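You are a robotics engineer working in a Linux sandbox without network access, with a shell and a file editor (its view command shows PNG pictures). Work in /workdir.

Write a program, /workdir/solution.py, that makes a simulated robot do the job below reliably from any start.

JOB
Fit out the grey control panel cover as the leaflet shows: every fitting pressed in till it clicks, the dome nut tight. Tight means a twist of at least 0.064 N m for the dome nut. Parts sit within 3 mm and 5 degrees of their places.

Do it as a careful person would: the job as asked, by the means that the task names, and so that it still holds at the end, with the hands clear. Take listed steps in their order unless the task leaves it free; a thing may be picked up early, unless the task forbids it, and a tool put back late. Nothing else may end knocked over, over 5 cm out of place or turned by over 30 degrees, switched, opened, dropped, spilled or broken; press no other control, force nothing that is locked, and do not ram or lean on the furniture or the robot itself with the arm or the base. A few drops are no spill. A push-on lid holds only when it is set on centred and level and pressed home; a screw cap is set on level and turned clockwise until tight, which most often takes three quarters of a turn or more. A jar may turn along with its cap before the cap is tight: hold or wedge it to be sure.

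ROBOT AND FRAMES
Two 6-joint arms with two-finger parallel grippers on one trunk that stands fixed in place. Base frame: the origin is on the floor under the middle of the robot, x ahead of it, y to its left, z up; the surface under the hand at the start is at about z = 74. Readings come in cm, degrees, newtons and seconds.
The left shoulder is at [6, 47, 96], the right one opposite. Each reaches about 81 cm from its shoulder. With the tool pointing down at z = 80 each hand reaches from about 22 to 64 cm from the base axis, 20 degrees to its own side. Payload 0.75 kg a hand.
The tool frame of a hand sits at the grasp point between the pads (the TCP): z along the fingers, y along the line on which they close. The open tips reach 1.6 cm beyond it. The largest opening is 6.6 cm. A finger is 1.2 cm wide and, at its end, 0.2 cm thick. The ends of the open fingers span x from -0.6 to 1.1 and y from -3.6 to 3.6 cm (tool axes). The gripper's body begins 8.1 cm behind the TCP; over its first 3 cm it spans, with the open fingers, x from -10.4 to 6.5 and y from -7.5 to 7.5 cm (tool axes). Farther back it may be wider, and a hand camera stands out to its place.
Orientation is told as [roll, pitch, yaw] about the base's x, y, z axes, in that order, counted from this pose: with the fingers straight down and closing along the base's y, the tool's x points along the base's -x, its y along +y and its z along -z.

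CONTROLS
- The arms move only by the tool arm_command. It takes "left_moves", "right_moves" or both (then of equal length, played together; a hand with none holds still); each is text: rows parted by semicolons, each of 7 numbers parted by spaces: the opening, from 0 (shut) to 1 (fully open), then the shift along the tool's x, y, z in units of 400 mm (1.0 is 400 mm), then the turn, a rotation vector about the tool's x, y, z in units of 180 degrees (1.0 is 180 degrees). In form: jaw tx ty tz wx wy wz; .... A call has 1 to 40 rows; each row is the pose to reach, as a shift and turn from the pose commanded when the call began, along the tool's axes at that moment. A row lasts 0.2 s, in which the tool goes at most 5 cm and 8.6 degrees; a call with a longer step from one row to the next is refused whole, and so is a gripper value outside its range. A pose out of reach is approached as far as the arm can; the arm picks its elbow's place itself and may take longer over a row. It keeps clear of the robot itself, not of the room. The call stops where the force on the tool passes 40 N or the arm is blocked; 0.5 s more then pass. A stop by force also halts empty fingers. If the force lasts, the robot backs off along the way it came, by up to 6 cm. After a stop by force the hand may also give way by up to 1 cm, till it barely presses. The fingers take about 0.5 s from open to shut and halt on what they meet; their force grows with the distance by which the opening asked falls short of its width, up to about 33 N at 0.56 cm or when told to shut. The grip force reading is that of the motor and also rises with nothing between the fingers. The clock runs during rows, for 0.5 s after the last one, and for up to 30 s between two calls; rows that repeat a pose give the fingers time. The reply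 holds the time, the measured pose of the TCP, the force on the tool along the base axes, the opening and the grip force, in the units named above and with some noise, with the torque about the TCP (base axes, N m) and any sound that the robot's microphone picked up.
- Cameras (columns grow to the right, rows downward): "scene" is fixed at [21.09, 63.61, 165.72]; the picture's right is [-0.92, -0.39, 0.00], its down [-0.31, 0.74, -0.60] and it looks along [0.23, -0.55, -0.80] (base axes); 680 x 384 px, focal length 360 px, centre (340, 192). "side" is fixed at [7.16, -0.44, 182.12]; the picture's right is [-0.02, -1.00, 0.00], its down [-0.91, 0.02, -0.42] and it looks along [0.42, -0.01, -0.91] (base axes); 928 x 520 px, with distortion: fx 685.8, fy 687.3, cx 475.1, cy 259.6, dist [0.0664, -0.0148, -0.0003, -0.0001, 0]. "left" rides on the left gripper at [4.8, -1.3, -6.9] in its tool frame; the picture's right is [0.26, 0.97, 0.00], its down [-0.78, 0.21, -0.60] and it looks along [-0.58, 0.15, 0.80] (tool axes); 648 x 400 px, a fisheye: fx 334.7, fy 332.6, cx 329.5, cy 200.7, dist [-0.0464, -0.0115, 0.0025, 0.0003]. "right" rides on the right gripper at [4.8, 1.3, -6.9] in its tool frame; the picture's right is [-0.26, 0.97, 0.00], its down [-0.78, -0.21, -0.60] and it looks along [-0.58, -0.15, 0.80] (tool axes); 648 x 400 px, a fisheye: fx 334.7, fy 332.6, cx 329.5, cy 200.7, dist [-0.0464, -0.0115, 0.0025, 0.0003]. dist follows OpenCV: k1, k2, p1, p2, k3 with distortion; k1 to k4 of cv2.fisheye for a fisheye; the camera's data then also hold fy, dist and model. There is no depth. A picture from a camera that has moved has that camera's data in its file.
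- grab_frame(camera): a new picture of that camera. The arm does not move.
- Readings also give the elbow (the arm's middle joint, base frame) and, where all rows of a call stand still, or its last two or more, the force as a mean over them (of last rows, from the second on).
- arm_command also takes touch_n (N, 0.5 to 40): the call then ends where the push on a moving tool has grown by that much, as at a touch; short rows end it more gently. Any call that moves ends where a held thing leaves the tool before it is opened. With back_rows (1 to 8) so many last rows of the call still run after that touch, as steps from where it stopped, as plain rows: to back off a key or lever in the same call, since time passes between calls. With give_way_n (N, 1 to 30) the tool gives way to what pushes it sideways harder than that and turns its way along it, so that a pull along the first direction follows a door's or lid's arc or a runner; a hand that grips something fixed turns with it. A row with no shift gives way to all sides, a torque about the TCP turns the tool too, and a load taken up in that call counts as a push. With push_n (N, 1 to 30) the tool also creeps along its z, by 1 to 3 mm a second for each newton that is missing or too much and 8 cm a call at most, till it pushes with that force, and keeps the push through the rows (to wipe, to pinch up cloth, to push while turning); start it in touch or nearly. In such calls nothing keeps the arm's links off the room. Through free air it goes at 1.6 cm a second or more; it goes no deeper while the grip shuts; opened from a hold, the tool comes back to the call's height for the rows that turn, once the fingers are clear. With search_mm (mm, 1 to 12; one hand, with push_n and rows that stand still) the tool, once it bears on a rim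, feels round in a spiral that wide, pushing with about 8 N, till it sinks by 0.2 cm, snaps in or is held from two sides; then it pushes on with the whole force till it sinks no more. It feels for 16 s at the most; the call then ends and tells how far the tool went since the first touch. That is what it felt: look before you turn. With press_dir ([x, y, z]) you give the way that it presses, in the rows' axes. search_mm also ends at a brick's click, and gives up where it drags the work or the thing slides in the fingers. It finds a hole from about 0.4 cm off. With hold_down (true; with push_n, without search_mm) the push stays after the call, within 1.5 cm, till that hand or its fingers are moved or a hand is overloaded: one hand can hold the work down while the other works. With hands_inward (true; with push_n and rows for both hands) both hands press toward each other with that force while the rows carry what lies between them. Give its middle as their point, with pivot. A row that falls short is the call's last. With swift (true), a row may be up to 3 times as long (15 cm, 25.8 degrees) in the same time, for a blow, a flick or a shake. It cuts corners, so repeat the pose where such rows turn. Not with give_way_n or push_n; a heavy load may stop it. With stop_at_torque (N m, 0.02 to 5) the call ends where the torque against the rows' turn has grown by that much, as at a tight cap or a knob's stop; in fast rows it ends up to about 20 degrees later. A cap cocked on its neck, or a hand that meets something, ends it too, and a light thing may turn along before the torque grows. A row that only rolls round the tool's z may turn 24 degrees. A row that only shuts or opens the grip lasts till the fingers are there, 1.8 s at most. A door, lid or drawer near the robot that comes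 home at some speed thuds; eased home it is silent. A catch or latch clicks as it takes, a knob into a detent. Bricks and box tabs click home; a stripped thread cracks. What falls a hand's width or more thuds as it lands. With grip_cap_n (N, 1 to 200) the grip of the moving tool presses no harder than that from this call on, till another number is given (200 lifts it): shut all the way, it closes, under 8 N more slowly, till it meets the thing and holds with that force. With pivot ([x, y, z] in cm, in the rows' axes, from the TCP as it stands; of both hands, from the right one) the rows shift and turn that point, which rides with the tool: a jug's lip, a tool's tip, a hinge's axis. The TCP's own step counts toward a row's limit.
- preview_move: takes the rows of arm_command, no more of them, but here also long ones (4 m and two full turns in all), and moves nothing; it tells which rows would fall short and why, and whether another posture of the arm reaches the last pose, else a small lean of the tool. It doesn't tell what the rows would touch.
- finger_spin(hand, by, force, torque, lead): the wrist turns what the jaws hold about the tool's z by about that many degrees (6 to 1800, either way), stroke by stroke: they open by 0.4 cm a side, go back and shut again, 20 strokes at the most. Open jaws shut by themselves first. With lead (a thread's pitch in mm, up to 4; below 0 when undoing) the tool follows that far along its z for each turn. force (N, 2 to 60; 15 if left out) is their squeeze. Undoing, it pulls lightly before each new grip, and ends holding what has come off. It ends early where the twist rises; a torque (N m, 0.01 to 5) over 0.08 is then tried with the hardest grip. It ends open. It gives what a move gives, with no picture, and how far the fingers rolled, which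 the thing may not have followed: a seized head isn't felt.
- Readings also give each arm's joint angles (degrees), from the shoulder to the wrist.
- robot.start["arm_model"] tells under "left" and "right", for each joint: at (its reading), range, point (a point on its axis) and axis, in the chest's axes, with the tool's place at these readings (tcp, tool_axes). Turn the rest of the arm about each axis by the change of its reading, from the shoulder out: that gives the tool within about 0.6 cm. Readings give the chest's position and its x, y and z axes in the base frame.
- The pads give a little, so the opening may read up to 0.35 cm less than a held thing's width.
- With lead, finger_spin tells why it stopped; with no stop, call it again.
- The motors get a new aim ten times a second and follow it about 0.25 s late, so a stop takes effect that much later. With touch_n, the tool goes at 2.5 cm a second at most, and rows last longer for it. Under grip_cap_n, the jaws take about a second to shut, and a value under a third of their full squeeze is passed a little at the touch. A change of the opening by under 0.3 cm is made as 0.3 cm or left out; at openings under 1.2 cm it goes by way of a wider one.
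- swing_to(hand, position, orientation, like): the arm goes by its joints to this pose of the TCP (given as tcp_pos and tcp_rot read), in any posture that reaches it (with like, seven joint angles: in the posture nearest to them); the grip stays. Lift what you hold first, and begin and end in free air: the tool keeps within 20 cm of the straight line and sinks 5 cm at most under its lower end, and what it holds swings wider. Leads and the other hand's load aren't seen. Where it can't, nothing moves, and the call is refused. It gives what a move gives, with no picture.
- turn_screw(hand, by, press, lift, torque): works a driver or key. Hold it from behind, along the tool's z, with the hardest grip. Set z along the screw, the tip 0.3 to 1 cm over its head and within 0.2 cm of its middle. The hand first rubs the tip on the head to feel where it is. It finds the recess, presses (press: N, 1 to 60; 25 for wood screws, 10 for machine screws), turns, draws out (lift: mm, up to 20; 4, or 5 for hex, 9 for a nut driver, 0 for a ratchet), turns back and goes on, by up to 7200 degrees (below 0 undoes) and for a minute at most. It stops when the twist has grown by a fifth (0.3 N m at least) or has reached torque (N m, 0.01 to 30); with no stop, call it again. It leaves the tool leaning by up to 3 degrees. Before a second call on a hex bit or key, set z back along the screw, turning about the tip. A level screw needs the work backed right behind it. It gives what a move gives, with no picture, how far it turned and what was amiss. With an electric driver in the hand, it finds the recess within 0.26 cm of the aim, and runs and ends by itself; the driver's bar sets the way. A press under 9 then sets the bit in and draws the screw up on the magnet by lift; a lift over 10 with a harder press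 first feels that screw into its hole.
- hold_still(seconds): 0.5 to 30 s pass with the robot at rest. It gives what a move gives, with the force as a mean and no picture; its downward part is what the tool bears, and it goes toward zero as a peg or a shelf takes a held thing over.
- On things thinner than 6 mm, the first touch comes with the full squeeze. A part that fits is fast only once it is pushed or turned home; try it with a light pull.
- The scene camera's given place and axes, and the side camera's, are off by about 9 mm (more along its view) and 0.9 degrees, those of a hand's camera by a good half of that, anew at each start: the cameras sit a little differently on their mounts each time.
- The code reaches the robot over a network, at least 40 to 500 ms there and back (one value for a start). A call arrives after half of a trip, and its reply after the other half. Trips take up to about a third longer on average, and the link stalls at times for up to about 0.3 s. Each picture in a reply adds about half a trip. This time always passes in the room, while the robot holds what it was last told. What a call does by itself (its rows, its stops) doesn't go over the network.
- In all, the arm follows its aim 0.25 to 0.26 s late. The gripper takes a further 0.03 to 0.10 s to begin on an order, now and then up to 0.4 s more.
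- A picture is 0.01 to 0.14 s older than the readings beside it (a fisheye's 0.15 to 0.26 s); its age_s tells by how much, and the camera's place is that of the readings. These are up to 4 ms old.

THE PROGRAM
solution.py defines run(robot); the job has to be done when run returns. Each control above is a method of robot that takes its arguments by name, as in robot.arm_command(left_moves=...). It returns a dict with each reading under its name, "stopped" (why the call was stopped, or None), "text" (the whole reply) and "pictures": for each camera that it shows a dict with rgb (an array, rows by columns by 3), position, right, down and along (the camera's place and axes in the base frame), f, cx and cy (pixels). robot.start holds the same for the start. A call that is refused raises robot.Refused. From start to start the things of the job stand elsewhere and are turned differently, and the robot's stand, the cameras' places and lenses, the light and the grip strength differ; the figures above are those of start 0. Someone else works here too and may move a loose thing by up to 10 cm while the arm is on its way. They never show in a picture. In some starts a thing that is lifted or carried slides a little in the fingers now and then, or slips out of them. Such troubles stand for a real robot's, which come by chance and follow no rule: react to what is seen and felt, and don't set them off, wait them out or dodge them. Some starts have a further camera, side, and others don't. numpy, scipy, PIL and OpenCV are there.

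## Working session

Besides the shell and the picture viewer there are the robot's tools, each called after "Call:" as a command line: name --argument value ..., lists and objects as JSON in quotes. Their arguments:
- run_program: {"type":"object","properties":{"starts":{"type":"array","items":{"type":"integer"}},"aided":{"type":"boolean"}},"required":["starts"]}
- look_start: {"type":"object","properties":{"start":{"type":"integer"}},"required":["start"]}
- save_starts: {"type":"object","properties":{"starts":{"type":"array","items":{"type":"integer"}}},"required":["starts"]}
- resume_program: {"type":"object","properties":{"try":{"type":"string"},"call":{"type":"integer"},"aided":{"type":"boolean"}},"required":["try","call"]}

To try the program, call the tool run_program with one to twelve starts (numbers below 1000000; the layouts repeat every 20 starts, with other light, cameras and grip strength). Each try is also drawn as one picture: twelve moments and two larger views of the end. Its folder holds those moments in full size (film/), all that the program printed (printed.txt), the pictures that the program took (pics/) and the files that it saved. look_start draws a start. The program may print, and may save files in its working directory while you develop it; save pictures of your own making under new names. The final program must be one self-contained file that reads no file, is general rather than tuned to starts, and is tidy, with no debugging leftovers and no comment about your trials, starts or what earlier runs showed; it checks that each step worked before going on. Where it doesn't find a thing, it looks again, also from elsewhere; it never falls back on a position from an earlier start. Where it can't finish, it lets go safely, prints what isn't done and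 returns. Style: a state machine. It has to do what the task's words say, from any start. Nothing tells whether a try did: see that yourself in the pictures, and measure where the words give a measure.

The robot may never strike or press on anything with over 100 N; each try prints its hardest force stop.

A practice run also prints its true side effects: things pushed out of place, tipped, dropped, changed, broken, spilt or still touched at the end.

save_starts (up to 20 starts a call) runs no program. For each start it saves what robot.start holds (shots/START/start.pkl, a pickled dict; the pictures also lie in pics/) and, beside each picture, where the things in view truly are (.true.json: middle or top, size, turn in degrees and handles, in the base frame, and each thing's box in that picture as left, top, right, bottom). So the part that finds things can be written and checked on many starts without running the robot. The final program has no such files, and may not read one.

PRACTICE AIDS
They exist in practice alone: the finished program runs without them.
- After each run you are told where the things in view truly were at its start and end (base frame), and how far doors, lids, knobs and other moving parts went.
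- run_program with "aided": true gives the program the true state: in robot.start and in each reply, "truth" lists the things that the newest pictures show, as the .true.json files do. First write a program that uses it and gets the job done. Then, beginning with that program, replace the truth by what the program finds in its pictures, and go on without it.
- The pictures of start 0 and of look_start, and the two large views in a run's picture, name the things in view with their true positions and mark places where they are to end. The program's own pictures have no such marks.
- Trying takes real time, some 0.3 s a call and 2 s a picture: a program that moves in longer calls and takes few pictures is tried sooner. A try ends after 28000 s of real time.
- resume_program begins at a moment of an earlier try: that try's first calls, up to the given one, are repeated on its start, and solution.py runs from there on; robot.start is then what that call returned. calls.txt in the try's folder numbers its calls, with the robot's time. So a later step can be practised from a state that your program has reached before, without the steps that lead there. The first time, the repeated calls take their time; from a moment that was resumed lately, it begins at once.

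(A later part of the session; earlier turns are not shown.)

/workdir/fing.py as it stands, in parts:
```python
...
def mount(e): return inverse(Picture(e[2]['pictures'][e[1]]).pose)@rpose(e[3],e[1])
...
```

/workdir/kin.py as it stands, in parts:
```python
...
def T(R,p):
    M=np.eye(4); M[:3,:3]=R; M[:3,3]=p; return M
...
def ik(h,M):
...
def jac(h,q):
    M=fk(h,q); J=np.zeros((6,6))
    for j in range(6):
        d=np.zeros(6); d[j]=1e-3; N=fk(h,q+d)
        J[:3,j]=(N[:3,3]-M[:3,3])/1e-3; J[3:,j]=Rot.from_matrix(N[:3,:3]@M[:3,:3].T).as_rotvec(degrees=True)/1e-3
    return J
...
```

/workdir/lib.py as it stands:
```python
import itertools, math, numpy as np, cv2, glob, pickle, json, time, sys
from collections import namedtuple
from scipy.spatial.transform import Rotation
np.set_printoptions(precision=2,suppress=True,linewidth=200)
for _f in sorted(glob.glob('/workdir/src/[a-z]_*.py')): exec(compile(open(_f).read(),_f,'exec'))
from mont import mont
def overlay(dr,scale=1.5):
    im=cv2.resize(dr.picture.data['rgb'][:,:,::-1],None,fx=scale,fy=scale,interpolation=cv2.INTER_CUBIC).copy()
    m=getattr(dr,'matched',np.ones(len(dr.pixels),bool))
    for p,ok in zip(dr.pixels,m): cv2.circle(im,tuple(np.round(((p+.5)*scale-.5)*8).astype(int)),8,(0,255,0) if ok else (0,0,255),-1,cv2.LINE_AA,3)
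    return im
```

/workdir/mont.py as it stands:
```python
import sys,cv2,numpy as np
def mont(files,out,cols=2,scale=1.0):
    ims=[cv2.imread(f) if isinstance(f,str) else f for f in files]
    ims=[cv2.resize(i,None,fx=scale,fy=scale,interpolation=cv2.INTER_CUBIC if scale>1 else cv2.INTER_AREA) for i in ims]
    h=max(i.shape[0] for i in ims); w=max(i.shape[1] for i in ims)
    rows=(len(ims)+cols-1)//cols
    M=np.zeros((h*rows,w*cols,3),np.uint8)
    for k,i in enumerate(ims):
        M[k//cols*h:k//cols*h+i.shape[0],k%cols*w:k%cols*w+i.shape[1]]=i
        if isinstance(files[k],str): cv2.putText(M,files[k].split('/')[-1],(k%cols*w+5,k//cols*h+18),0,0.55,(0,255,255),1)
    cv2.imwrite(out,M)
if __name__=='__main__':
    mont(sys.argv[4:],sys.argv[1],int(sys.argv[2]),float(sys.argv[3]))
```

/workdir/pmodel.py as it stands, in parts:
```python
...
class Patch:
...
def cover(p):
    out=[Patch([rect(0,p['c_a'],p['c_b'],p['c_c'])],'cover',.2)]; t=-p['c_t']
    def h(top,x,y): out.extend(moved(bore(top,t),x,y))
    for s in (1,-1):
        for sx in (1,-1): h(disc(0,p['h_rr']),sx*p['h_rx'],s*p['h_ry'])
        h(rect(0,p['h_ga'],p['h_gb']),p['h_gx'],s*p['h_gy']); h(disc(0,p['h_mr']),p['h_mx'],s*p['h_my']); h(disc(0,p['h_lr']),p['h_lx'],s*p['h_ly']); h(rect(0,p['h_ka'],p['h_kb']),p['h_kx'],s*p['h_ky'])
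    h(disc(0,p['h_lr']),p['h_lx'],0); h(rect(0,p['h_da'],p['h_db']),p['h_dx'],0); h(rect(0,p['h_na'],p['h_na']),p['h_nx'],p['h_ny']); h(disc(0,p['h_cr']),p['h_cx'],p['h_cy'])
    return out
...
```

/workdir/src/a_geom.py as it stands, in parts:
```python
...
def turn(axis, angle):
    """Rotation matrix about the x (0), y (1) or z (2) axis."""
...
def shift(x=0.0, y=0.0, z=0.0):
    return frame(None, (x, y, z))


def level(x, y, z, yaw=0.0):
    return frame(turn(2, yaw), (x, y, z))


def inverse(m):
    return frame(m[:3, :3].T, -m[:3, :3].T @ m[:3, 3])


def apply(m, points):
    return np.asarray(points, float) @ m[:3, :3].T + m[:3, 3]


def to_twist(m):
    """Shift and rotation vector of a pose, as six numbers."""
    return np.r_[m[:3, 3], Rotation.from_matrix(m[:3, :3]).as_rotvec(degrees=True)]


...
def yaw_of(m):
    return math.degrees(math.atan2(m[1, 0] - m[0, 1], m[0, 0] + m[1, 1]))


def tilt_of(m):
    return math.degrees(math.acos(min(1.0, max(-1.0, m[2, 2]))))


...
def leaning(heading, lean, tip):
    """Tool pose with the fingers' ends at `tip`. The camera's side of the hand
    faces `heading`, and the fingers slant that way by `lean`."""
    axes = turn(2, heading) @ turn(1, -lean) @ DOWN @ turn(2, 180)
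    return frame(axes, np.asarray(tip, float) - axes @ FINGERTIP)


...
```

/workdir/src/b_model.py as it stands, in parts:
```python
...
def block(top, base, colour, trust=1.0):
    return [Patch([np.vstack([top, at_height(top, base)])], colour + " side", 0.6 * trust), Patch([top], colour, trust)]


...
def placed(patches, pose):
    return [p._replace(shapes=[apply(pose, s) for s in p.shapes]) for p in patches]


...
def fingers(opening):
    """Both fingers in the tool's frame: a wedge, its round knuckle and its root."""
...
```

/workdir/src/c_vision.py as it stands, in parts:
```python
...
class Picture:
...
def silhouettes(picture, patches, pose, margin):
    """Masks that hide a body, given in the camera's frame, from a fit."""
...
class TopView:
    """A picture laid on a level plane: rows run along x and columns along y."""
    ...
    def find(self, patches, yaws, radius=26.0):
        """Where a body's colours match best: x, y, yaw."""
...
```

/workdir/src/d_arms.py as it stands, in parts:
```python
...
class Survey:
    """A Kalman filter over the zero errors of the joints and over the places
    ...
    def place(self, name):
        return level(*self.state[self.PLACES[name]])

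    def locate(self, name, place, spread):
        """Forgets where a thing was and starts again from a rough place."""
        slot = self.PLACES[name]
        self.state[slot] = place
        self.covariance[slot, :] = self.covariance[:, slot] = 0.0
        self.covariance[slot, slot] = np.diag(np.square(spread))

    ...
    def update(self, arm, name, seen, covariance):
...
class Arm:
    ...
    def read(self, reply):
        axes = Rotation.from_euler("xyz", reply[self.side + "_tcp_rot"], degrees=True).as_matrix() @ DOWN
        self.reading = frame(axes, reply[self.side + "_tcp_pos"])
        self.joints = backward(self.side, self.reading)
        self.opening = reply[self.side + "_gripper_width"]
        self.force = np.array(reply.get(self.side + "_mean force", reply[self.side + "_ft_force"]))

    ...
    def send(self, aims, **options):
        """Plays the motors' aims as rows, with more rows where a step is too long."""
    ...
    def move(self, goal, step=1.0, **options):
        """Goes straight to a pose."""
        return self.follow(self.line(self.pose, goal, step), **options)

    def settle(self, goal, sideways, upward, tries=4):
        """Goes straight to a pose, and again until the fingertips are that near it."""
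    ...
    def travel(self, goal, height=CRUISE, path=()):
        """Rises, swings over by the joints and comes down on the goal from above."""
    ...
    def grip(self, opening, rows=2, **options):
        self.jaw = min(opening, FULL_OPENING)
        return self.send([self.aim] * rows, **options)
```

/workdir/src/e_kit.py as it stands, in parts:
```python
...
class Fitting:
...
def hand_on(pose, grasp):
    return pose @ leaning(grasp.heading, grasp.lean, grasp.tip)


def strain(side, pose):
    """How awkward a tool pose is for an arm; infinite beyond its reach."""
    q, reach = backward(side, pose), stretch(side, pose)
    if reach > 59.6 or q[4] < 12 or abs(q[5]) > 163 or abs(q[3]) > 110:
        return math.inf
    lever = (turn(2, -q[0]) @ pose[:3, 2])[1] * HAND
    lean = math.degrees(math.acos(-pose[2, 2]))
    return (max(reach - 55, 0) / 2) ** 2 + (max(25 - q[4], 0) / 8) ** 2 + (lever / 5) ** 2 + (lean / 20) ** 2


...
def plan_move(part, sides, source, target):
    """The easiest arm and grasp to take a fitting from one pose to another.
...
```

```bash
cd /workdir; export OMP_NUM_THREADS=1; python3 - <<'E'
s=open('/workdir/src/e_kit.py').read()
s=s.replace("""    lever = (turn(2, -q[0]) @ pose[:3, 2])[1] * HAND
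""","""    outward, lever, _ = turn(2, -q[0]) @ pose[:3, 2] * HAND
""")
s=s.replace("""    return (max(reach - 55, 0) / 2) ** 2 + (max(25 - q[4], 0) / 8) ** 2 + (lever / 5) ** 2 + (lean / 20) ** 2
""","""    return ((max(reach - 55, 0) / 2) ** 2 + (max(25 - q[4], 0) / 8) ** 2 + (lever / 5) ** 2 + (lean / 20) ** 2
            + (min(outward, 0) / 3) ** 2)
""")
open('/workdir/src/e_kit.py','w').write(s)
E
cat > src/f_bench.py <<'E'
# --------------------------------------------------------------- the bench

TABLE, BOARD_TOP, COVER_TOP = 74.0, 76.2, 79.3
OUTWARD = {"left": 1, "right": -1}


class View:
    """A picture from a hand's camera, with that hand's fingers masked."""

    def __init__(self, robot, arm):
        self.picture = Picture(robot.grab_frame(camera=arm.side)["pictures"][arm.side])
        self.arm, self.hand = arm, arm.pose
        self.masks = [] if arm.mount is None else silhouettes(self.picture, fingers(arm.opening), arm.mount, 3)

    @property
    def camera(self):
        return self.hand @ inverse(self.arm.mount)


class Bench:
    """What is known of the work: where the boards, the cover and the fittings are."""

    def __init__(self, robot):
        self.robot, self.survey = robot, Survey()
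        self.arms = {side: Arm(robot, side, self.survey) for side in ("left", "right")}
        self.parts = [Fitting(*entry) for entry in KIT]

    def on(self, carrier):
        return [part for part in self.parts if part.carrier == carrier]

    def bodies(self, carrier, eye):
        """A board or the cover and the fittings on it, the farthest from the eye first."""
        base = BOARDS.get(carrier) or COVER + [
            Patch([apply(part.seat, HOLES[part.kind])], "dark") for part in self.parts if part.kind in HOLES]
        parts = sorted(self.on(carrier), key=lambda p: -round(math.dist(p.pose[:2, 3], eye[:2])))
        return [(base, np.eye(4))] + [(part.looks, part.pose) for part in parts], parts

    def calibrate(self, view):
        """Finds how the camera sits on its hand from the outlines of the fingers."""
        arm, best = view.arm, (0.0, None)
        given = inverse(view.picture.pose) @ arm.reading
        for depth in (0.0, 0.8, -0.8, 1.6, -1.6):
            guess = shift(z=depth) @ given
            motion, _, drawing = fit(view.picture, [(fingers(arm.opening), guess)], [0], np.eye(4),
                                     (0.4, 0.4, 0.6, 0.4, 0.4, 0.4), reaches=(14, 10, 7, 5, 3, 2), coarse=True)
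            best = max(best, (drawing.score, motion @ guess), key=lambda entry: entry[0])
            if best[0] > 0.85:
                break
        if best[0] > 0.7:
            arm.mount = best[1]
            view.masks = silhouettes(view.picture, fingers(arm.opening), arm.mount, 3)
        return best[0] > 0.7

    def search(self, view, carrier):
        """Seeks a board or the cover anywhere in a picture, and notes its rough place."""
        if carrier == "cover":
            height, x, y, yaws = COVER_TOP, (30, 72), (-25, 35), range(-20, 21, 5)
        else:
            height, x, y, yaws = BOARD_TOP, (20, 90), sorted((0, 70 * OUTWARD[carrier])), range(-60, 61, 5)
        bodies, _ = self.bodies(carrier, np.zeros(3))
        top = TopView(view.picture, view.camera, height, view.masks, x=x, y=y)
        x, y, yaw = top.find([p for patches, pose in bodies for p in placed(patches, pose)], yaws)
        return level(x, y, height, yaw)

    def measure(self, view, carrier, guess=None, masks=()):
        """The pose of a board or the cover as this view shows it, or None.
        The survey learns from it. A guess stands for a thing that is not yet known."""
        arm, to_camera = view.arm, inverse(view.camera)
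        if guess is None:
            pose, spread = self.survey.place(carrier), 1.5 * self.survey.spread(arm, carrier)
            pivot = shift(*apply(view.hand, FINGERTIP))
        else:
            pose, spread = guess, np.array([1.0, 1.0, 1.2, 3.0, 3.0, 3.0])
            pivot = shift(*apply(guess, (-7, 6 * OUTWARD[carrier], 0) if carrier in BOARDS else (0, 0, 0)))
        bodies, _ = self.bodies(carrier, apply(inverse(pose), view.camera[:3, 3]))
        bodies = [(patches, to_camera @ pose @ own) for patches, own in bodies]
        for coarse in (spread[:3].max() > 0.3, True):
            motion, covariance, drawing = fit(view.picture, bodies, range(len(bodies)), to_camera @ pivot, spread,
                                              list(view.masks) + list(masks), coarse=coarse)
            view.drawing = drawing
            if drawing.score > 0.6:
                break
            spread = np.maximum(2 * spread, (0.6, 0.6, 0.6, 1.5, 1.5, 1.5))
        else:
            return None
        seen = inverse(arm.mount) @ motion @ to_camera @ pose
        if guess is not None:
            self.survey.locate(carrier, (*guess[:3, 3], yaw_of(guess)), (5.0, 5.0, 0.3, 10.0))
            arms = np.cross(pivot[:3, 3] - apply(view.hand, FINGERTIP), np.eye(3)).T * math.pi / 180
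            carry = np.block([[np.eye(3), arms], [np.zeros((3, 3)), np.eye(3)]])
            covariance = carry @ covariance @ carry.T
        self.survey.update(arm, carrier, seen, covariance)
        view.hand = arm.pose
        return view.hand @ seen

    def refine(self, view, part, base, spread, coarse=False):
        """Fits one fitting alone, on a board or the cover whose pose is known.
        Returns its pose and how well it matched."""
        to_camera = inverse(view.camera)
        bodies, parts = self.bodies(part.carrier, apply(inverse(base), view.camera[:3, 3]))
        bodies = [(patches, to_camera @ base @ own) for patches, own in bodies]
        index = 1 + parts.index(part)
        motion, _, view.drawing = fit(view.picture, bodies, [index], bodies[index][1], spread, view.masks,
                                      reaches=(6, 4, 3, 2), coarse=coarse)
        return view.camera @ motion @ bodies[index][1], view.drawing.score

    def in_hand(self, view, part, cover, spread):
        """Fits the held fitting, with the cover behind it. Returns its pose in the hand and how well it matched."""
        to_camera = inverse(view.camera)
        bodies, _ = self.bodies("cover", apply(inverse(cover), view.camera[:3, 3]))
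        bodies = [(patches, to_camera @ cover @ own) for patches, own in bodies]
        bodies.append((part.looks, view.arm.mount @ part.pose))
        pivot = view.arm.mount @ shift(*FINGERTIP)
        motion, _, view.drawing = fit(view.picture, bodies, [len(bodies) - 1], pivot, spread, view.masks,
                                      reaches=(8, 5, 3, 2), coarse=True)
        return inverse(view.arm.mount) @ motion @ bodies[-1][1], view.drawing.score
E
cat > rec.py <<'E'
# development recorder
from lib import *
import os, traceback
class Rec:
    def __init__(s,robot,base=0):
        s._r=robot; s.start=robot.start; s.Refused=robot.Refused; s.n=base; s.f=open('dev.txt','a',buffering=1); s.t=robot.start['time_s']; s.w0=time.time(); s.hist=[]
    def say(s,*a): print('   ',*a,file=s.f)
    def __getattr__(s,name):
        if name.startswith('_'): raise AttributeError(name)
        def call(**kw):
            rep=getattr(s._r,name)(**kw); s.n+=1
            s.t=rep.get('time_s',s.t)
            opts={k:v for k,v in kw.items() if not k.endswith('_moves')}
            line='#%d t=%.1f w=%.0f %s %s'%(s.n,s.t,time.time()-s.w0,name,opts or '')
            hs=[k[:-6] for k in kw if k.endswith('_moves')]+([kw['hand']] if 'hand' in kw else [])
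            for h in hs:
                line+=' %s rows %d p%s F%s w%.2f g%.0f'%(h[0],kw.get(h+'_moves','').count(';')+1,rep[h+'_tcp_pos'],rep.get(h+'_mean force',rep[h+'_ft_force']),rep[h+'_gripper_width'],rep[h+'_grasp_force'])
            if rep.get('stopped'): line+=' STOP '+str(rep['stopped'])
            if name!='grab_frame':
                for l in rep['text'].split('\n'):
                    if l.strip() and not l.startswith(('left_','right_','time_s','chest','left joints','right joints')): line+='\n      >> '+l[:300]
            print(line,file=s.f)
            s.hist.append((s.n,name,kw,{k:v for k,v in rep.items() if k!='pictures'}))
            return rep
        return call
    def show(s,view,tag): 
        os.makedirs('ov',exist_ok=True); cv2.imwrite('ov/%03d_%s.jpg'%(s.n,tag),overlay(view.drawing,1.5),[1,88])
    def keep(s,obj,tag=''):
        os.makedirs('st',exist_ok=True)
        class P(pickle.Pickler):
            def persistent_id(self,o): return 'robot' if o is s else None
        with open('st/%03d%s.pkl'%(s.n,tag),'wb') as f: P(f).dump(obj)
    def load(s,path):
        class U(pickle.Unpickler):
            def persistent_load(self,i): return s
        s.n=int(os.path.basename(path)[:-4].split('_')[0])
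        return U(open(path,'rb')).load()
    def close(s): pickle.dump(s.hist,open('hist.pkl','wb'))
E
cat > exp.py <<'E'
from rec import *
def begin(R):
    b=Bench(R)
    for side,arm in b.arms.items():
        o=OUTWARD[side]
        arm.travel(leaning(0,0,(44,o*30+4,98)) if False else leaning(180,-5,(48,o*28+5,100)),height=100)
    for side,arm in b.arms.items():
        v=View(R,arm); R.say('cal',b.calibrate(v),to_twist(arm.mount@inverse(inverse(v.picture.pose)@arm.reading)))
        for c in (side,'cover'):
            g=b.search(v,c); p=b.measure(v,c,g if (c==side or side=='left') else None); R.show(v,c)
            R.say(side,c,'guess',g[:3,3],yaw_of(g),'score %.2f'%v.drawing.score,None if p is None else (p[:3,3],yaw_of(p),tilt_of(p)),b.survey.state)
    return b
def pick(R,b,part,plan=None):
    S=b.survey
    plan=plan or plan_move(part,('left','right'),S.place(part.carrier)@part.pose,S.place('cover')@part.seat); arm=b.arms[plan.side]; g=plan.grasp
    R.say('PICK',part.kind,plan.side,g)
    arm.jaw=min(g.width+1.4,FULL_OPENING)
    hover=part.size.height+0.8
    arm.travel(shift(z=hover)@hand_on(S.place(part.carrier)@part.pose@plan.source,g))
    for k in range(3):
        v=View(R,arm); base=b.measure(v,part.carrier); R.show(v,'board'); sc=v.drawing.score
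        pose,score=b.refine(v,part,base,(.1,.1,.01,.1,.1,1e-3 if part.round else 2)); R.show(v,'part')
        goal=hand_on(pose@plan.source,g); miss=to_twist(inverse(shift(*arm.tip))@arm.pose@inverse(shift(z=hover)@goal)@shift(*arm.tip))
        R.say('score %.2f %.2f'%(sc,score),'local',to_twist(inverse(base@part.pose)@pose),'vs survey',to_twist(inverse(S.place(part.carrier)@part.pose)@pose),'miss',miss)
        if np.abs(miss[:3]).max()<.6 and np.abs(miss[3:]).max()<2.5: break
        arm.move(shift(z=hover)@goal)
    if np.hypot(*miss[:2])>.25: arm.move(shift(z=hover-.4)@goal)
    ok=arm.settle(goal,.15,.12,3); R.say('settled',ok,arm.tip-apply(goal,FINGERTIP))
    before=arm.pose
    arm.grip(0); R.say('opening',arm.opening,'want',g.width,'moved',arm.tip-apply(before,FINGERTIP))
    held=inverse(arm.pose)@pose@plan.source
    part.carrier=plan.side+' hand'; part.pose=held
    return plan,arm
def carry(R,b,part,plan,arm,gap=.6):
    S=b.survey
    lift=arm.line(arm.pose,shift(z=part.size.peg+.6)@arm.pose,.5)
    up=shift(z=part.size.peg+gap)
    arm.travel(up@S.place('cover')@part.seat@plan.target@inverse(part.pose),path=lift)
    return aim(R,b,part,plan,arm,gap)
def aim(R,b,part,plan,arm,gap=.6):
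    up=shift(z=part.size.peg+gap)
    v=View(R,arm); cover=b.measure(v,'cover',masks=silhouettes(v.picture,part.looks,arm.mount@part.pose,10)); R.show(v,'cover'); sc=v.drawing.score
    held,score=b.in_hand(v,part,cover,(.15,.1,.15,1.5,2,1.5)); R.show(v,'held')
    R.say('cover %.2f held %.2f'%(sc,score),'slid',to_twist(inverse(part.pose)@held),'vs survey',to_twist(inverse(b.survey.place('cover')@part.seat)@cover@part.seat))
    part.pose=held
    seat=cover@part.seat@plan.target
    R.say('off',to_twist(inverse(up@cover@part.seat)@arm.pose@held@inverse(plan.target)))
    return seat
E
cat > solution.py <<'E'
import sys; sys.path.insert(0,'/workdir')
from exp import *
def run(robot):
    R=Rec(robot)
    try:
        b=begin(R); R.keep(b)
        part=b.parts[1]
        plan,arm=pick(R,b,part); R.keep((b,part,plan))
        seat=carry(R,b,part,plan,arm)
        arm.move(shift(z=part.size.peg+.3)@seat@inverse(part.pose))
        seat=aim(R,b,part,plan,arm,.3); R.keep((b,part,plan,seat))
        rel=lambda: to_twist(inverse(seat@inverse(plan.target))@arm.pose@part.pose@inverse(plan.target))
        d=arm.pose[:3,:3].T@(0,0,-1)
        rep=arm.send([arm.aim]*2,push_n=20,search_mm=4,press_dir=[float(x) for x in d]); R.say('rel',rel())
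        seat=aim(R,b,part,plan,arm,-part.size.peg)
        arm.grip(2.6); arm.move(shift(z=3)@arm.pose); View(R,arm)
    except Exception: R.say(traceback.format_exc()); print('failed')
    R.close()
E
```

```text
(no output)
```

Call:
run_program --starts '[0]'

```text
start 0: the program ran to its end; ended at 49 s after 18 calls; force stops 0; side effects: none; picture: runs/006_start0/film.png
truly, at the start (base frame, cm): stop collar middle [51.7, -39.4, 76.2], turned -89.0 degrees; display bezel middle [58.4, 46.4, 76.2], turned -90.0 degrees; vent grille middle [58.4, 35.9, 76.2], turned -90.0 degrees; vent grille middle [59.4, -27.0, 76.2], turned -89.0 degrees; lamp lens middle [52.3, -25.6, 76.4], turned -89.0 degrees; lamp lens middle [51.3, 34.5, 76.4], turned -90.0 degrees; lamp lens middle [51.4, 40.0, 76.4], turned -90.0 degrees; push key middle [46.0, 35.5, 76.2], turned -90.0 degrees; push key middle [47.1, -26.8, 76.2], turned -89.0 degrees; rubber grommet middle [51.4, 47.0, 76.2], turned -90.0 degrees; rubber grommet middle [52.5, -31.6, 76.2], turned -89.0 degrees; cable gland middle [45.7, 42.0, 76.5], turned -90.0 degrees; push rivet middle [41.0, 35.0, 76.0], turned -90.0 degrees; push rivet middle [40.9, 40.0, 76.0], turned -90.0 degrees; push rivet middle [42.0, -26.4, 76.0], turned -89.0 degrees; push rivet middle [42.2, -31.4, 76.0], turned -89.0 degrees
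truly, at the end (base frame, cm): stop collar middle [51.7, -39.4, 76.2], turned -89.0 degrees; display bezel middle [58.4, 46.4, 76.2], turned -91.0 degrees; vent grille middle [58.3, 35.9, 76.2], turned -90.0 degrees; vent grille middle [59.4, -27.0, 76.2], turned -89.0 degrees; lamp lens middle [52.3, -25.6, 76.4], turned -89.0 degrees; lamp lens middle [51.3, 34.5, 76.4], turned -90.0 degrees; lamp lens middle [51.4, 40.0, 76.4], turned -90.0 degrees; push key middle [46.0, 35.5, 76.2], turned -90.0 degrees; push key middle [47.1, -26.8, 76.2], turned -89.0 degrees; rubber grommet middle [51.4, 47.0, 76.2], turned -90.0 degrees; rubber grommet middle [52.5, -31.6, 76.2], turned -89.0 degrees; cable gland middle [45.7, 42.0, 76.5], turned -90.0 degrees; push rivet middle [41.0, 35.0, 76.0], turned -90.0 degrees; push rivet middle [45.6, 18.1, 80.0], turned 147.0 degrees; push rivet middle [42.0, -26.4, 76.0], turned -89.0 degrees; push rivet middle [42.2, -31.4, 76.0], turned -89.0 degrees
```

```bash
cd /workdir; cat runs/006_start0/dev.txt; ls runs/006_start0/ov; python3 mont.py v/m1.png 3 0.66 runs/006_start0/ov/*.jpg
```

```text
#1 t=4.2 w=7 arm_command  l rows 17 p[48.11, 33.06, 101.37] F[8.0, -2.5, 3.8] w6.59 g0
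#2 t=7.0 w=11 arm_command  r rows 10 p[48.17, -23.15, 101.34] F[2.8, 2.0, 5.0] w6.59 g0
#3 t=7.0 w=15 grab_frame {'camera': 'left'}
    cal True [-0.27  0.19 -0.19  0.18 -0.14  0.03]
    left left guess [58.4 34.  76.2] 5.0 score 0.99 (array([58.29, 37.77, 76.2 ]), 2.353070542471849, 0.1664707283948643) [-0.25  0.16  0.23  5.42  1.22  0.19  0.    0.    0.    0.    0.    0.   58.29 37.8  76.2   2.38  0.    0.    0.    0.    0.    0.    0.    0.  ]
    left cover guess [54.8  7.  79.3] 5.0 score 0.99 (array([54.74,  6.79, 79.23]), 3.100408636720326, 0.3621878730779036) [-0.19  0.13  0.19  5.35  1.41  0.12  0.    0.    0.    0.    0.    0.   58.2  37.86 76.22  2.53  0.    0.    0.    0.   54.71  6.81 79.27  3.05]
#4 t=7.0 w=20 grab_frame {'camera': 'right'}
    cal True [-0.4  -0.37  0.4   0.17  0.19 -0.15]
    right right guess [ 58.4 -28.   76.2] 0.0 score 0.98 (array([ 60.24, -27.58,  76.24]), 0.6605165951332169, 0.10228075744713169) [ -0.19   0.13   0.19   5.35   1.41   0.12   0.01   0.09  -0.07  -1.25  -2.3    0.07  58.2   37.86  76.22   2.53  60.26 -27.59  76.24   0.67  54.71   6.81  79.27   3.05]
    right cover guess [54.8  4.2 79.3] 0.0 score 0.98 (array([53.39,  5.53, 79.29]), 0.8220064778763438, 0.02079769530827918) [ -1.49   0.16   0.15   5.28   1.31   1.     1.13   0.19  -0.21  -1.13  -2.35  -0.6   58.08  36.47  76.21   0.36  59.98 -26.3   76.22   2.45  53.39   5.55  79.28   0.85]
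    PICK rivet left Grasp(heading=0, lean=0, tip=(0, 0, 0.2), width=1.55, cost=0.0)
#5 t=13.2 w=29 arm_command  l rows 15 p[41.51, 39.84, 80.02] F[2.1, -1.1, 5.2] w3.00 g0
#6 t=13.2 w=33 grab_frame {'camera': 'left'}
    score 0.88 0.82 local [-0.01  0.    0.   -0.    0.   -0.  ] vs survey [-0.04  0.01 -0.03 -0.15  0.12 -0.15] miss [ 0.25 -0.15  0.13 -0.32  0.07 -0.07]
#7 t=15.2 w=36 arm_command  l rows 2 p[41.22, 39.96, 79.46] F[2.8, 0.3, 4.1] w3.00 g0
#8 t=16.7 w=39 arm_command  l rows 3 p[41.22, 40.12, 78.06] F[1.5, -0.6, 4.8] w3.00 g0
    settled True [-0.03  0.06 -0.07]
#9 t=18.1 w=45 arm_command  l rows 2 p[41.13, 40.12, 78.0] F[-2.32, 0.56, 3.78] w1.45 g33
    opening 1.45 want 1.55 moved [-0.09  0.01 -0.05]
#10 t=23.2 w=66 arm_command  l rows 21 p[45.87, 19.59, 82.87] F[1.9, -0.4, 3.9] w1.45 g33
#11 t=23.2 w=70 grab_frame {'camera': 'left'}
    cover 0.95 held 0.47 slid [ 0.03 -0.04  0.    0.06  0.04  0.01] vs survey [-0.02 -0.02 -0.04 -0.14 -0.19 -0.09]
    off [ 0.32  0.2  -0.12  0.49  0.42  0.04]
#12 t=25.2 w=75 arm_command  l rows 2 p[45.56, 19.41, 82.58] F[13.9, -8.6, -4.5] w1.45 g33
#13 t=25.2 w=78 grab_frame {'camera': 'left'}
    cover 0.92 held 0.47 slid [ 0.01 -0.    0.01  0.   -0.   -0.  ] vs survey [-0.01 -0.   -0.03 -0.09 -0.2  -0.05]
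    off [ 0.01 -0.01 -0.11 -0.1  -0.07  0.27]
#14 t=44.2 w=137 arm_command {'push_n': 20, 'search_mm': 4, 'press_dir': [0.001376706708492793, -0.006487985804163422, 0.9999780051175344]} l rows 2 p[45.9, 19.2, 82.39] F[3.35, -1.61, 10.74] w1.45 g33
      >> the left tool went since the first touch: [-0.02, 0.09, -0.06]
    rel [ 0.39 -0.36  1.26 -1.89 -2.87  0.21]
#15 t=44.2 w=139 grab_frame {'camera': 'left'}
    cover 0.90 held 0.44 slid [-0.02 -0.01  0.03 -0.   -0.03 -0.  ] vs survey [-0.01 -0.02 -0.02 -0.13 -0.11  0.01]
    off [ 0.42 -0.34  1.28 -1.81 -2.91  0.13]
#16 t=46.4 w=142 arm_command  l rows 2 p[44.73, 18.5, 81.65] F[1.38, -0.04, 4.83] w2.65 g0
#17 t=48.3 w=144 arm_command  l rows 5 p[43.26, 18.0, 82.55] F[-0.6, 0.5, -8.6] w2.65 g0
#18 t=48.3 w=146 grab_frame {'camera': 'left'}
003_cover.jpg
003_left.jpg
004_cover.jpg
004_right.jpg
006_board.jpg
006_part.jpg
011_cover.jpg
011_held.jpg
013_cover.jpg
013_held.jpg
015_cover.jpg
015_held.jpg
```

View /workdir/v/m1.png

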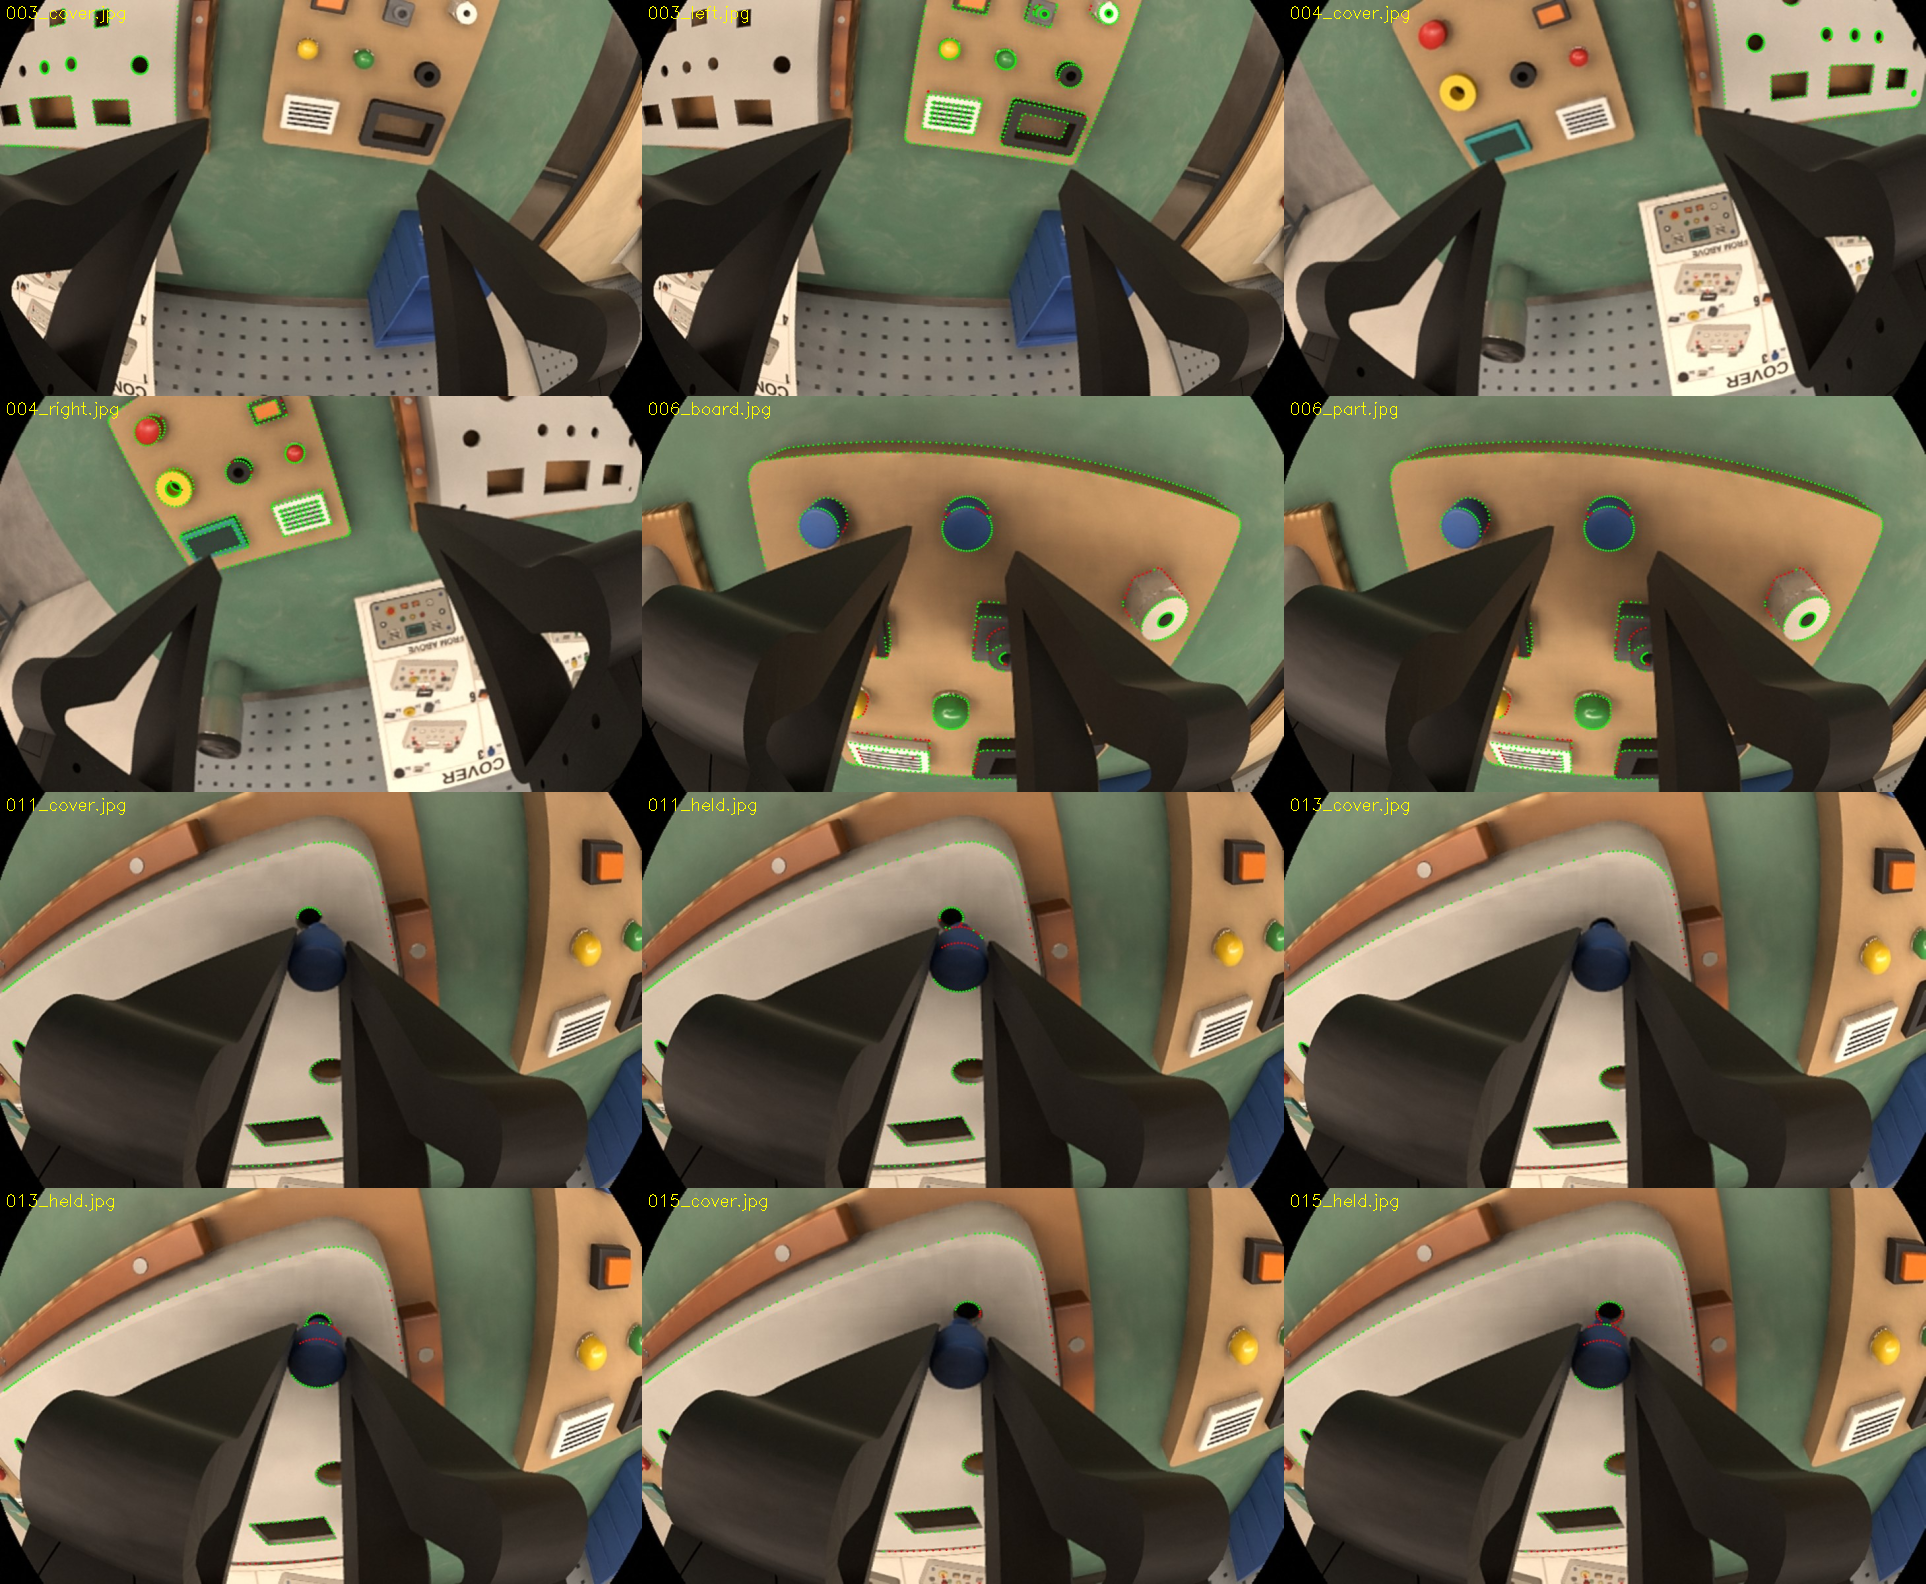

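```bash
cd /workdir; export OMP_NUM_THREADS=1; cat > t1.py <<'E'
from lib import *
import kin
for run in ('004_start0','004_start1','004_start2','005_start0'):
  L=pickle.load(open(f'runs/{run}/log.pkl','rb'))
  for h in ('left','right'):
    E=[];T=[]
    for e in L[1:]:
        if e[0]!='move': continue
        q=kin.ik(h,kin.pose(e[2],h)); c=kin.ik(h,e[1][h])
        if q[4]<20: continue
        J=kin.jac(h,q); J[:3]*=57.3/100
        tau=J.T@np.r_[e[2].get(h+'_mean force',e[2][h+'_ft_force']),e[2][h+'_wrist_torque']]
        E.append(c-q); T.append(tau)
    E=np.array(E);T=np.array(T)
    print(run,h,'K Nm/rad',np.array([-np.polyfit(E[:,j],T[:,j],1)[0]*57.3 for j in range(6)]).round(),'corr',np.array([np.corrcoef(E[:,j],T[:,j])[0,1] for j in range(6)]),'tau rng',np.percentile(T,5,axis=0),np.percentile(T,95,axis=0))
E
python3 t1.py; python3 - <<'E'
import cv2
from mont import mont
ims=[cv2.imread('/workdir/runs/006_start0/pics/%s_left.png'%n)[90:230,250:400] for n in ('011','013','015')]
import numpy as np
mont([(255*(i/255.)**.6).astype(np.uint8) for i in ims],'/workdir/v/m1.png',3,4)
E
```

```text
004_start0 left K Nm/rad [  25.   20.  343.    4. -137.    7.] corr [-0.24 -0.27 -0.85 -0.17  0.35 -0.44] tau rng [-0.39 -0.46 -3.89 -0.09 -2.39 -0.1 ] [0.57 2.97 4.03 0.2  2.12 0.1 ]
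004_start0 right K Nm/rad [  30.   37.  416.    7. -192.    6.] corr [-0.31 -0.4  -0.89 -0.27  0.45 -0.41] tau rng [-0.46 -1.52 -3.57 -0.15 -2.26 -0.09] [0.43 2.84 4.08 0.23 2.06 0.1 ]
004_start1 left K Nm/rad [  57.   40.  292.    1. -156.    3.] corr [-0.4  -0.62 -0.86 -0.04  0.53 -0.24] tau rng [-0.43 -0.75 -3.42 -0.12 -2.1  -0.09] [0.54 2.24 3.36 0.15 1.76 0.09]
004_start1 right K Nm/rad [  38.   28.  277.   11. -167.    1.] corr [-0.31 -0.34 -0.9  -0.42  0.62 -0.09] tau rng [-0.45 -1.87 -3.66 -0.13 -2.2  -0.07] [0.49 2.71 3.85 0.23 2.   0.09]
004_start2 left K Nm/rad [  15.   37.  383.   -1. -116.    7.] corr [-0.14 -0.49 -0.83  0.05  0.24 -0.56] tau rng [-0.44 -0.46 -3.66 -0.12 -2.33 -0.09] [0.41 3.06 3.75 0.12 2.05 0.09]
004_start2 right K Nm/rad [ 29.  55. 251.   6. -89.   9.] corr [-0.33 -0.61 -0.62 -0.16  0.32 -0.55] tau rng [-0.69 -1.36 -3.46 -0.15 -2.13 -0.1 ] [0.25 2.63 3.34 0.2  1.77 0.13]
005_start0 left K Nm/rad [ 16.  26. 260.   4. -87.   0.] corr [-0.08 -0.43 -0.85 -0.21  0.26 -0.02] tau rng [-1.06 -0.18 -3.63 -0.3  -2.42 -0.07] [0.75 2.46 3.92 0.21 2.33 0.08]
005_start0 right K Nm/rad [  16.   57.  302.  -14. -135.   -1.] corr [-0.08 -0.62 -0.84  0.45  0.35  0.17] tau rng [-0.8  -0.86 -3.4  -0.26 -2.2  -0.09] [1.01 2.21 3.63 0.32 1.99 0.09][ WARN:0@0.010] global loadsave.cpp:275 findDecoder imread_('/workdir/runs/006_start0/pics/011_left.png'): can't open/read file: check file path/integrity
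Traceback (most recent call last):
  File "<stdin>", line 3, in <module>
TypeError: 'NoneType' object is not subscriptable
```

View /workdir/v/m1.png

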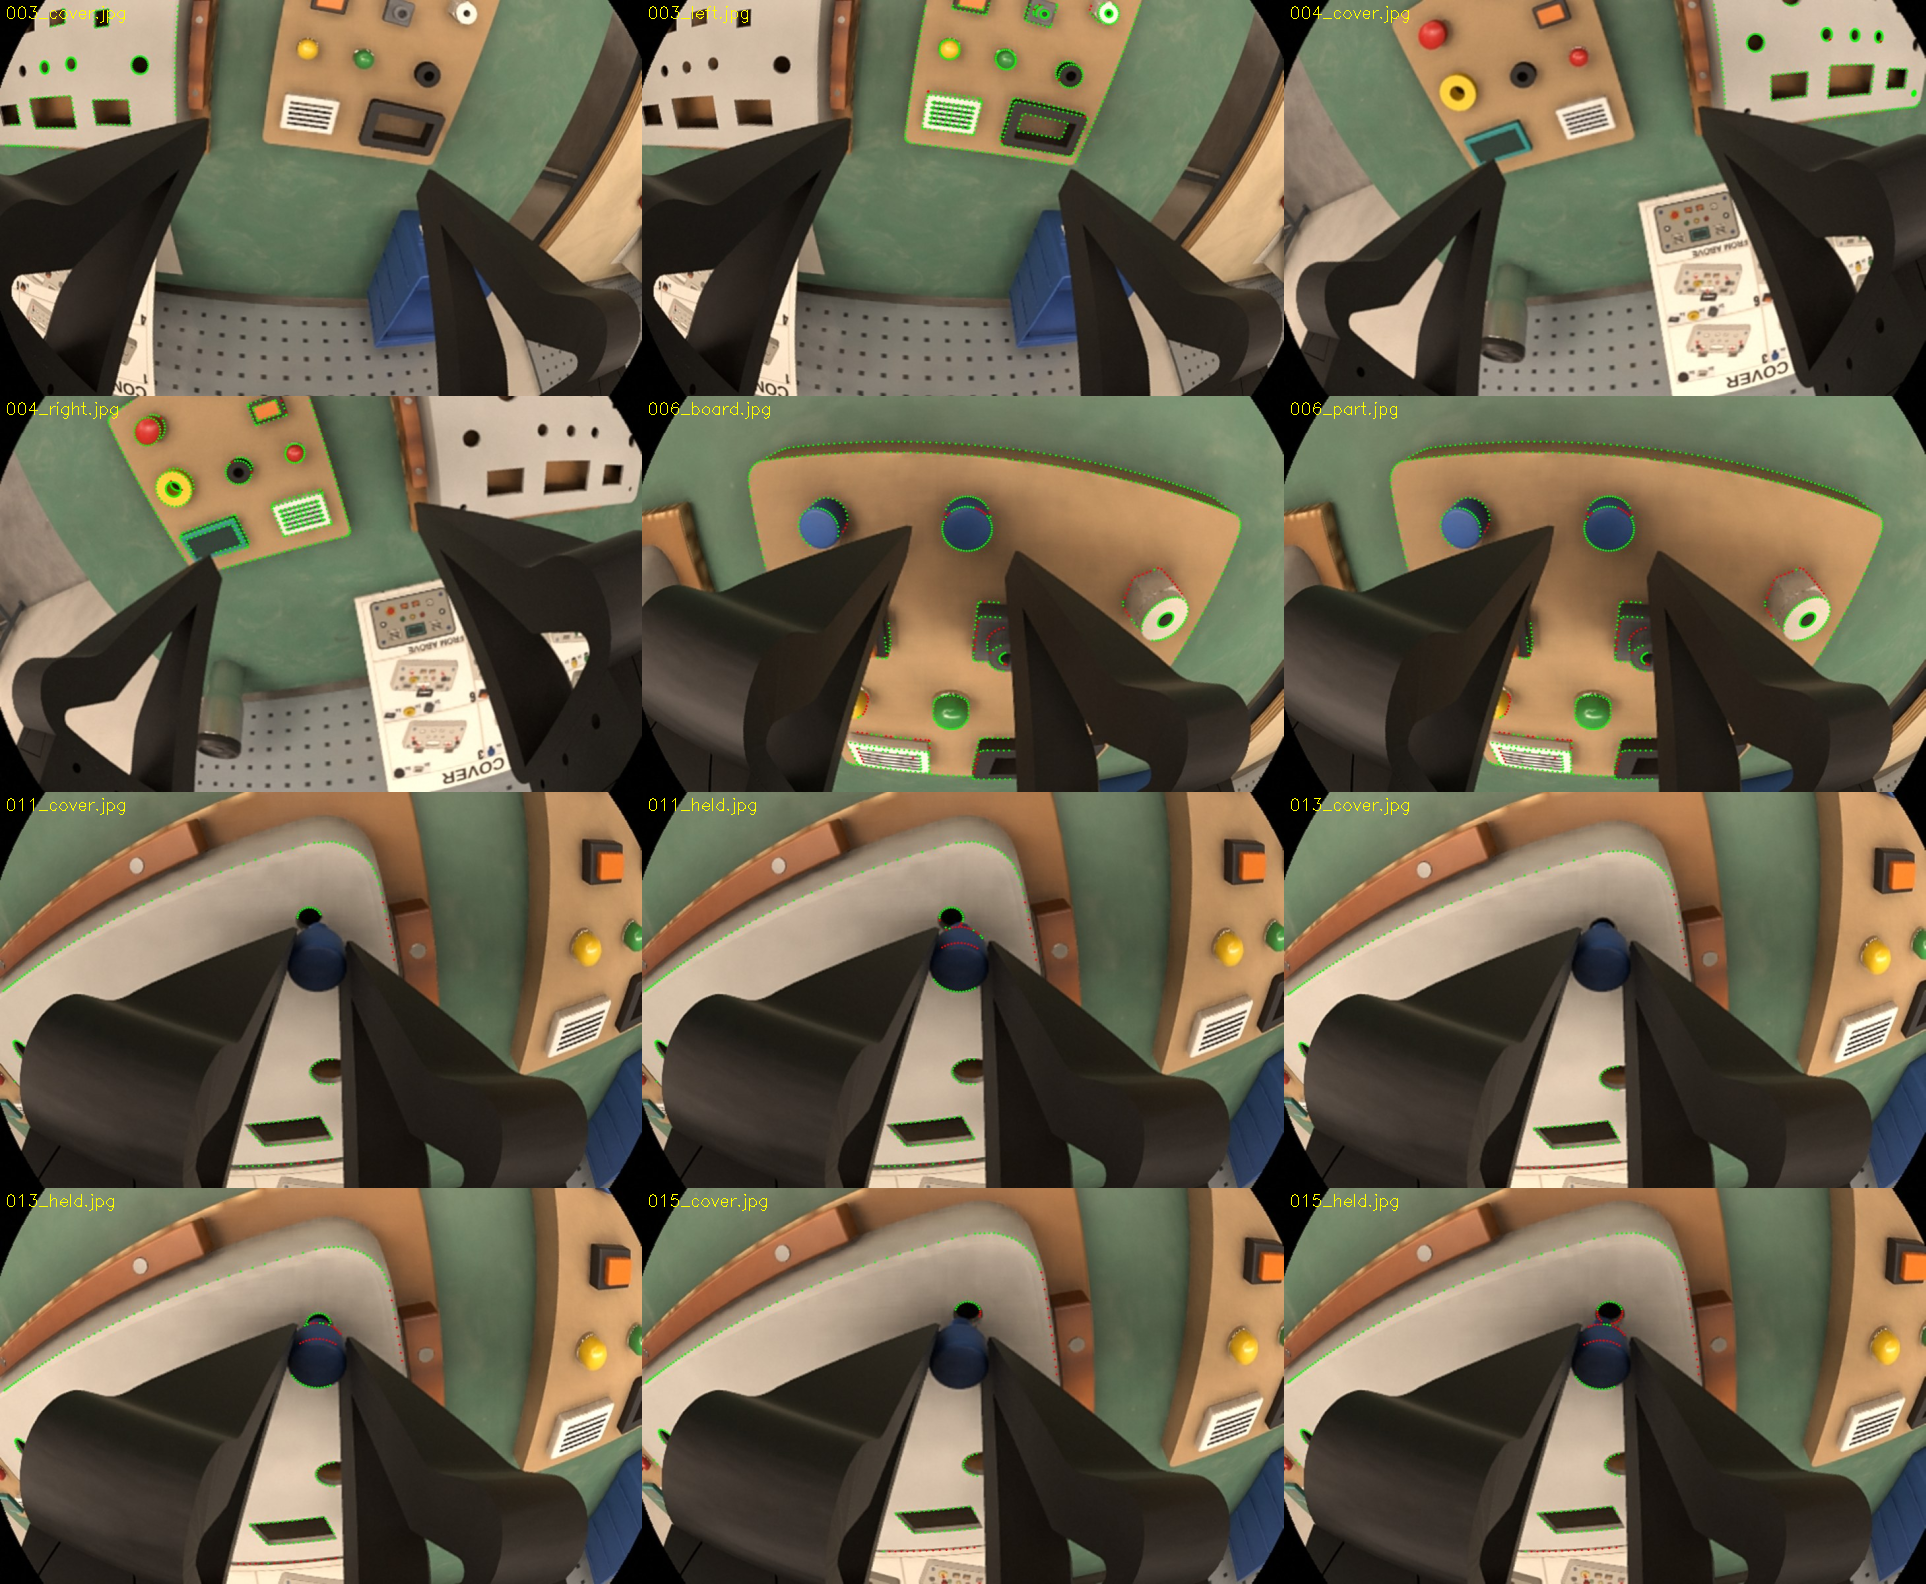

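```bash
cd /workdir; ls runs/006_start0/pics | grep png | tr '\n' ' '; python3 - <<'E'
import cv2,glob
from mont import mont
fs=sorted(glob.glob('/workdir/runs/006_start0/pics/*_left.png'))[-4:]
ims=[cv2.imread(f)[90:230,250:400] for f in fs]
import numpy as np
mont([(255*(i/255.)**.6).astype(np.uint8) for i in ims],'/workdir/v/m1.png',4,3)
E
```

```text
000_left.png 000_right.png 000_scene.png 000_side.png 004_left.png 005_right.png 008_left.png 014_left.png 016_left.png 019_left.png 022_left.png 
```

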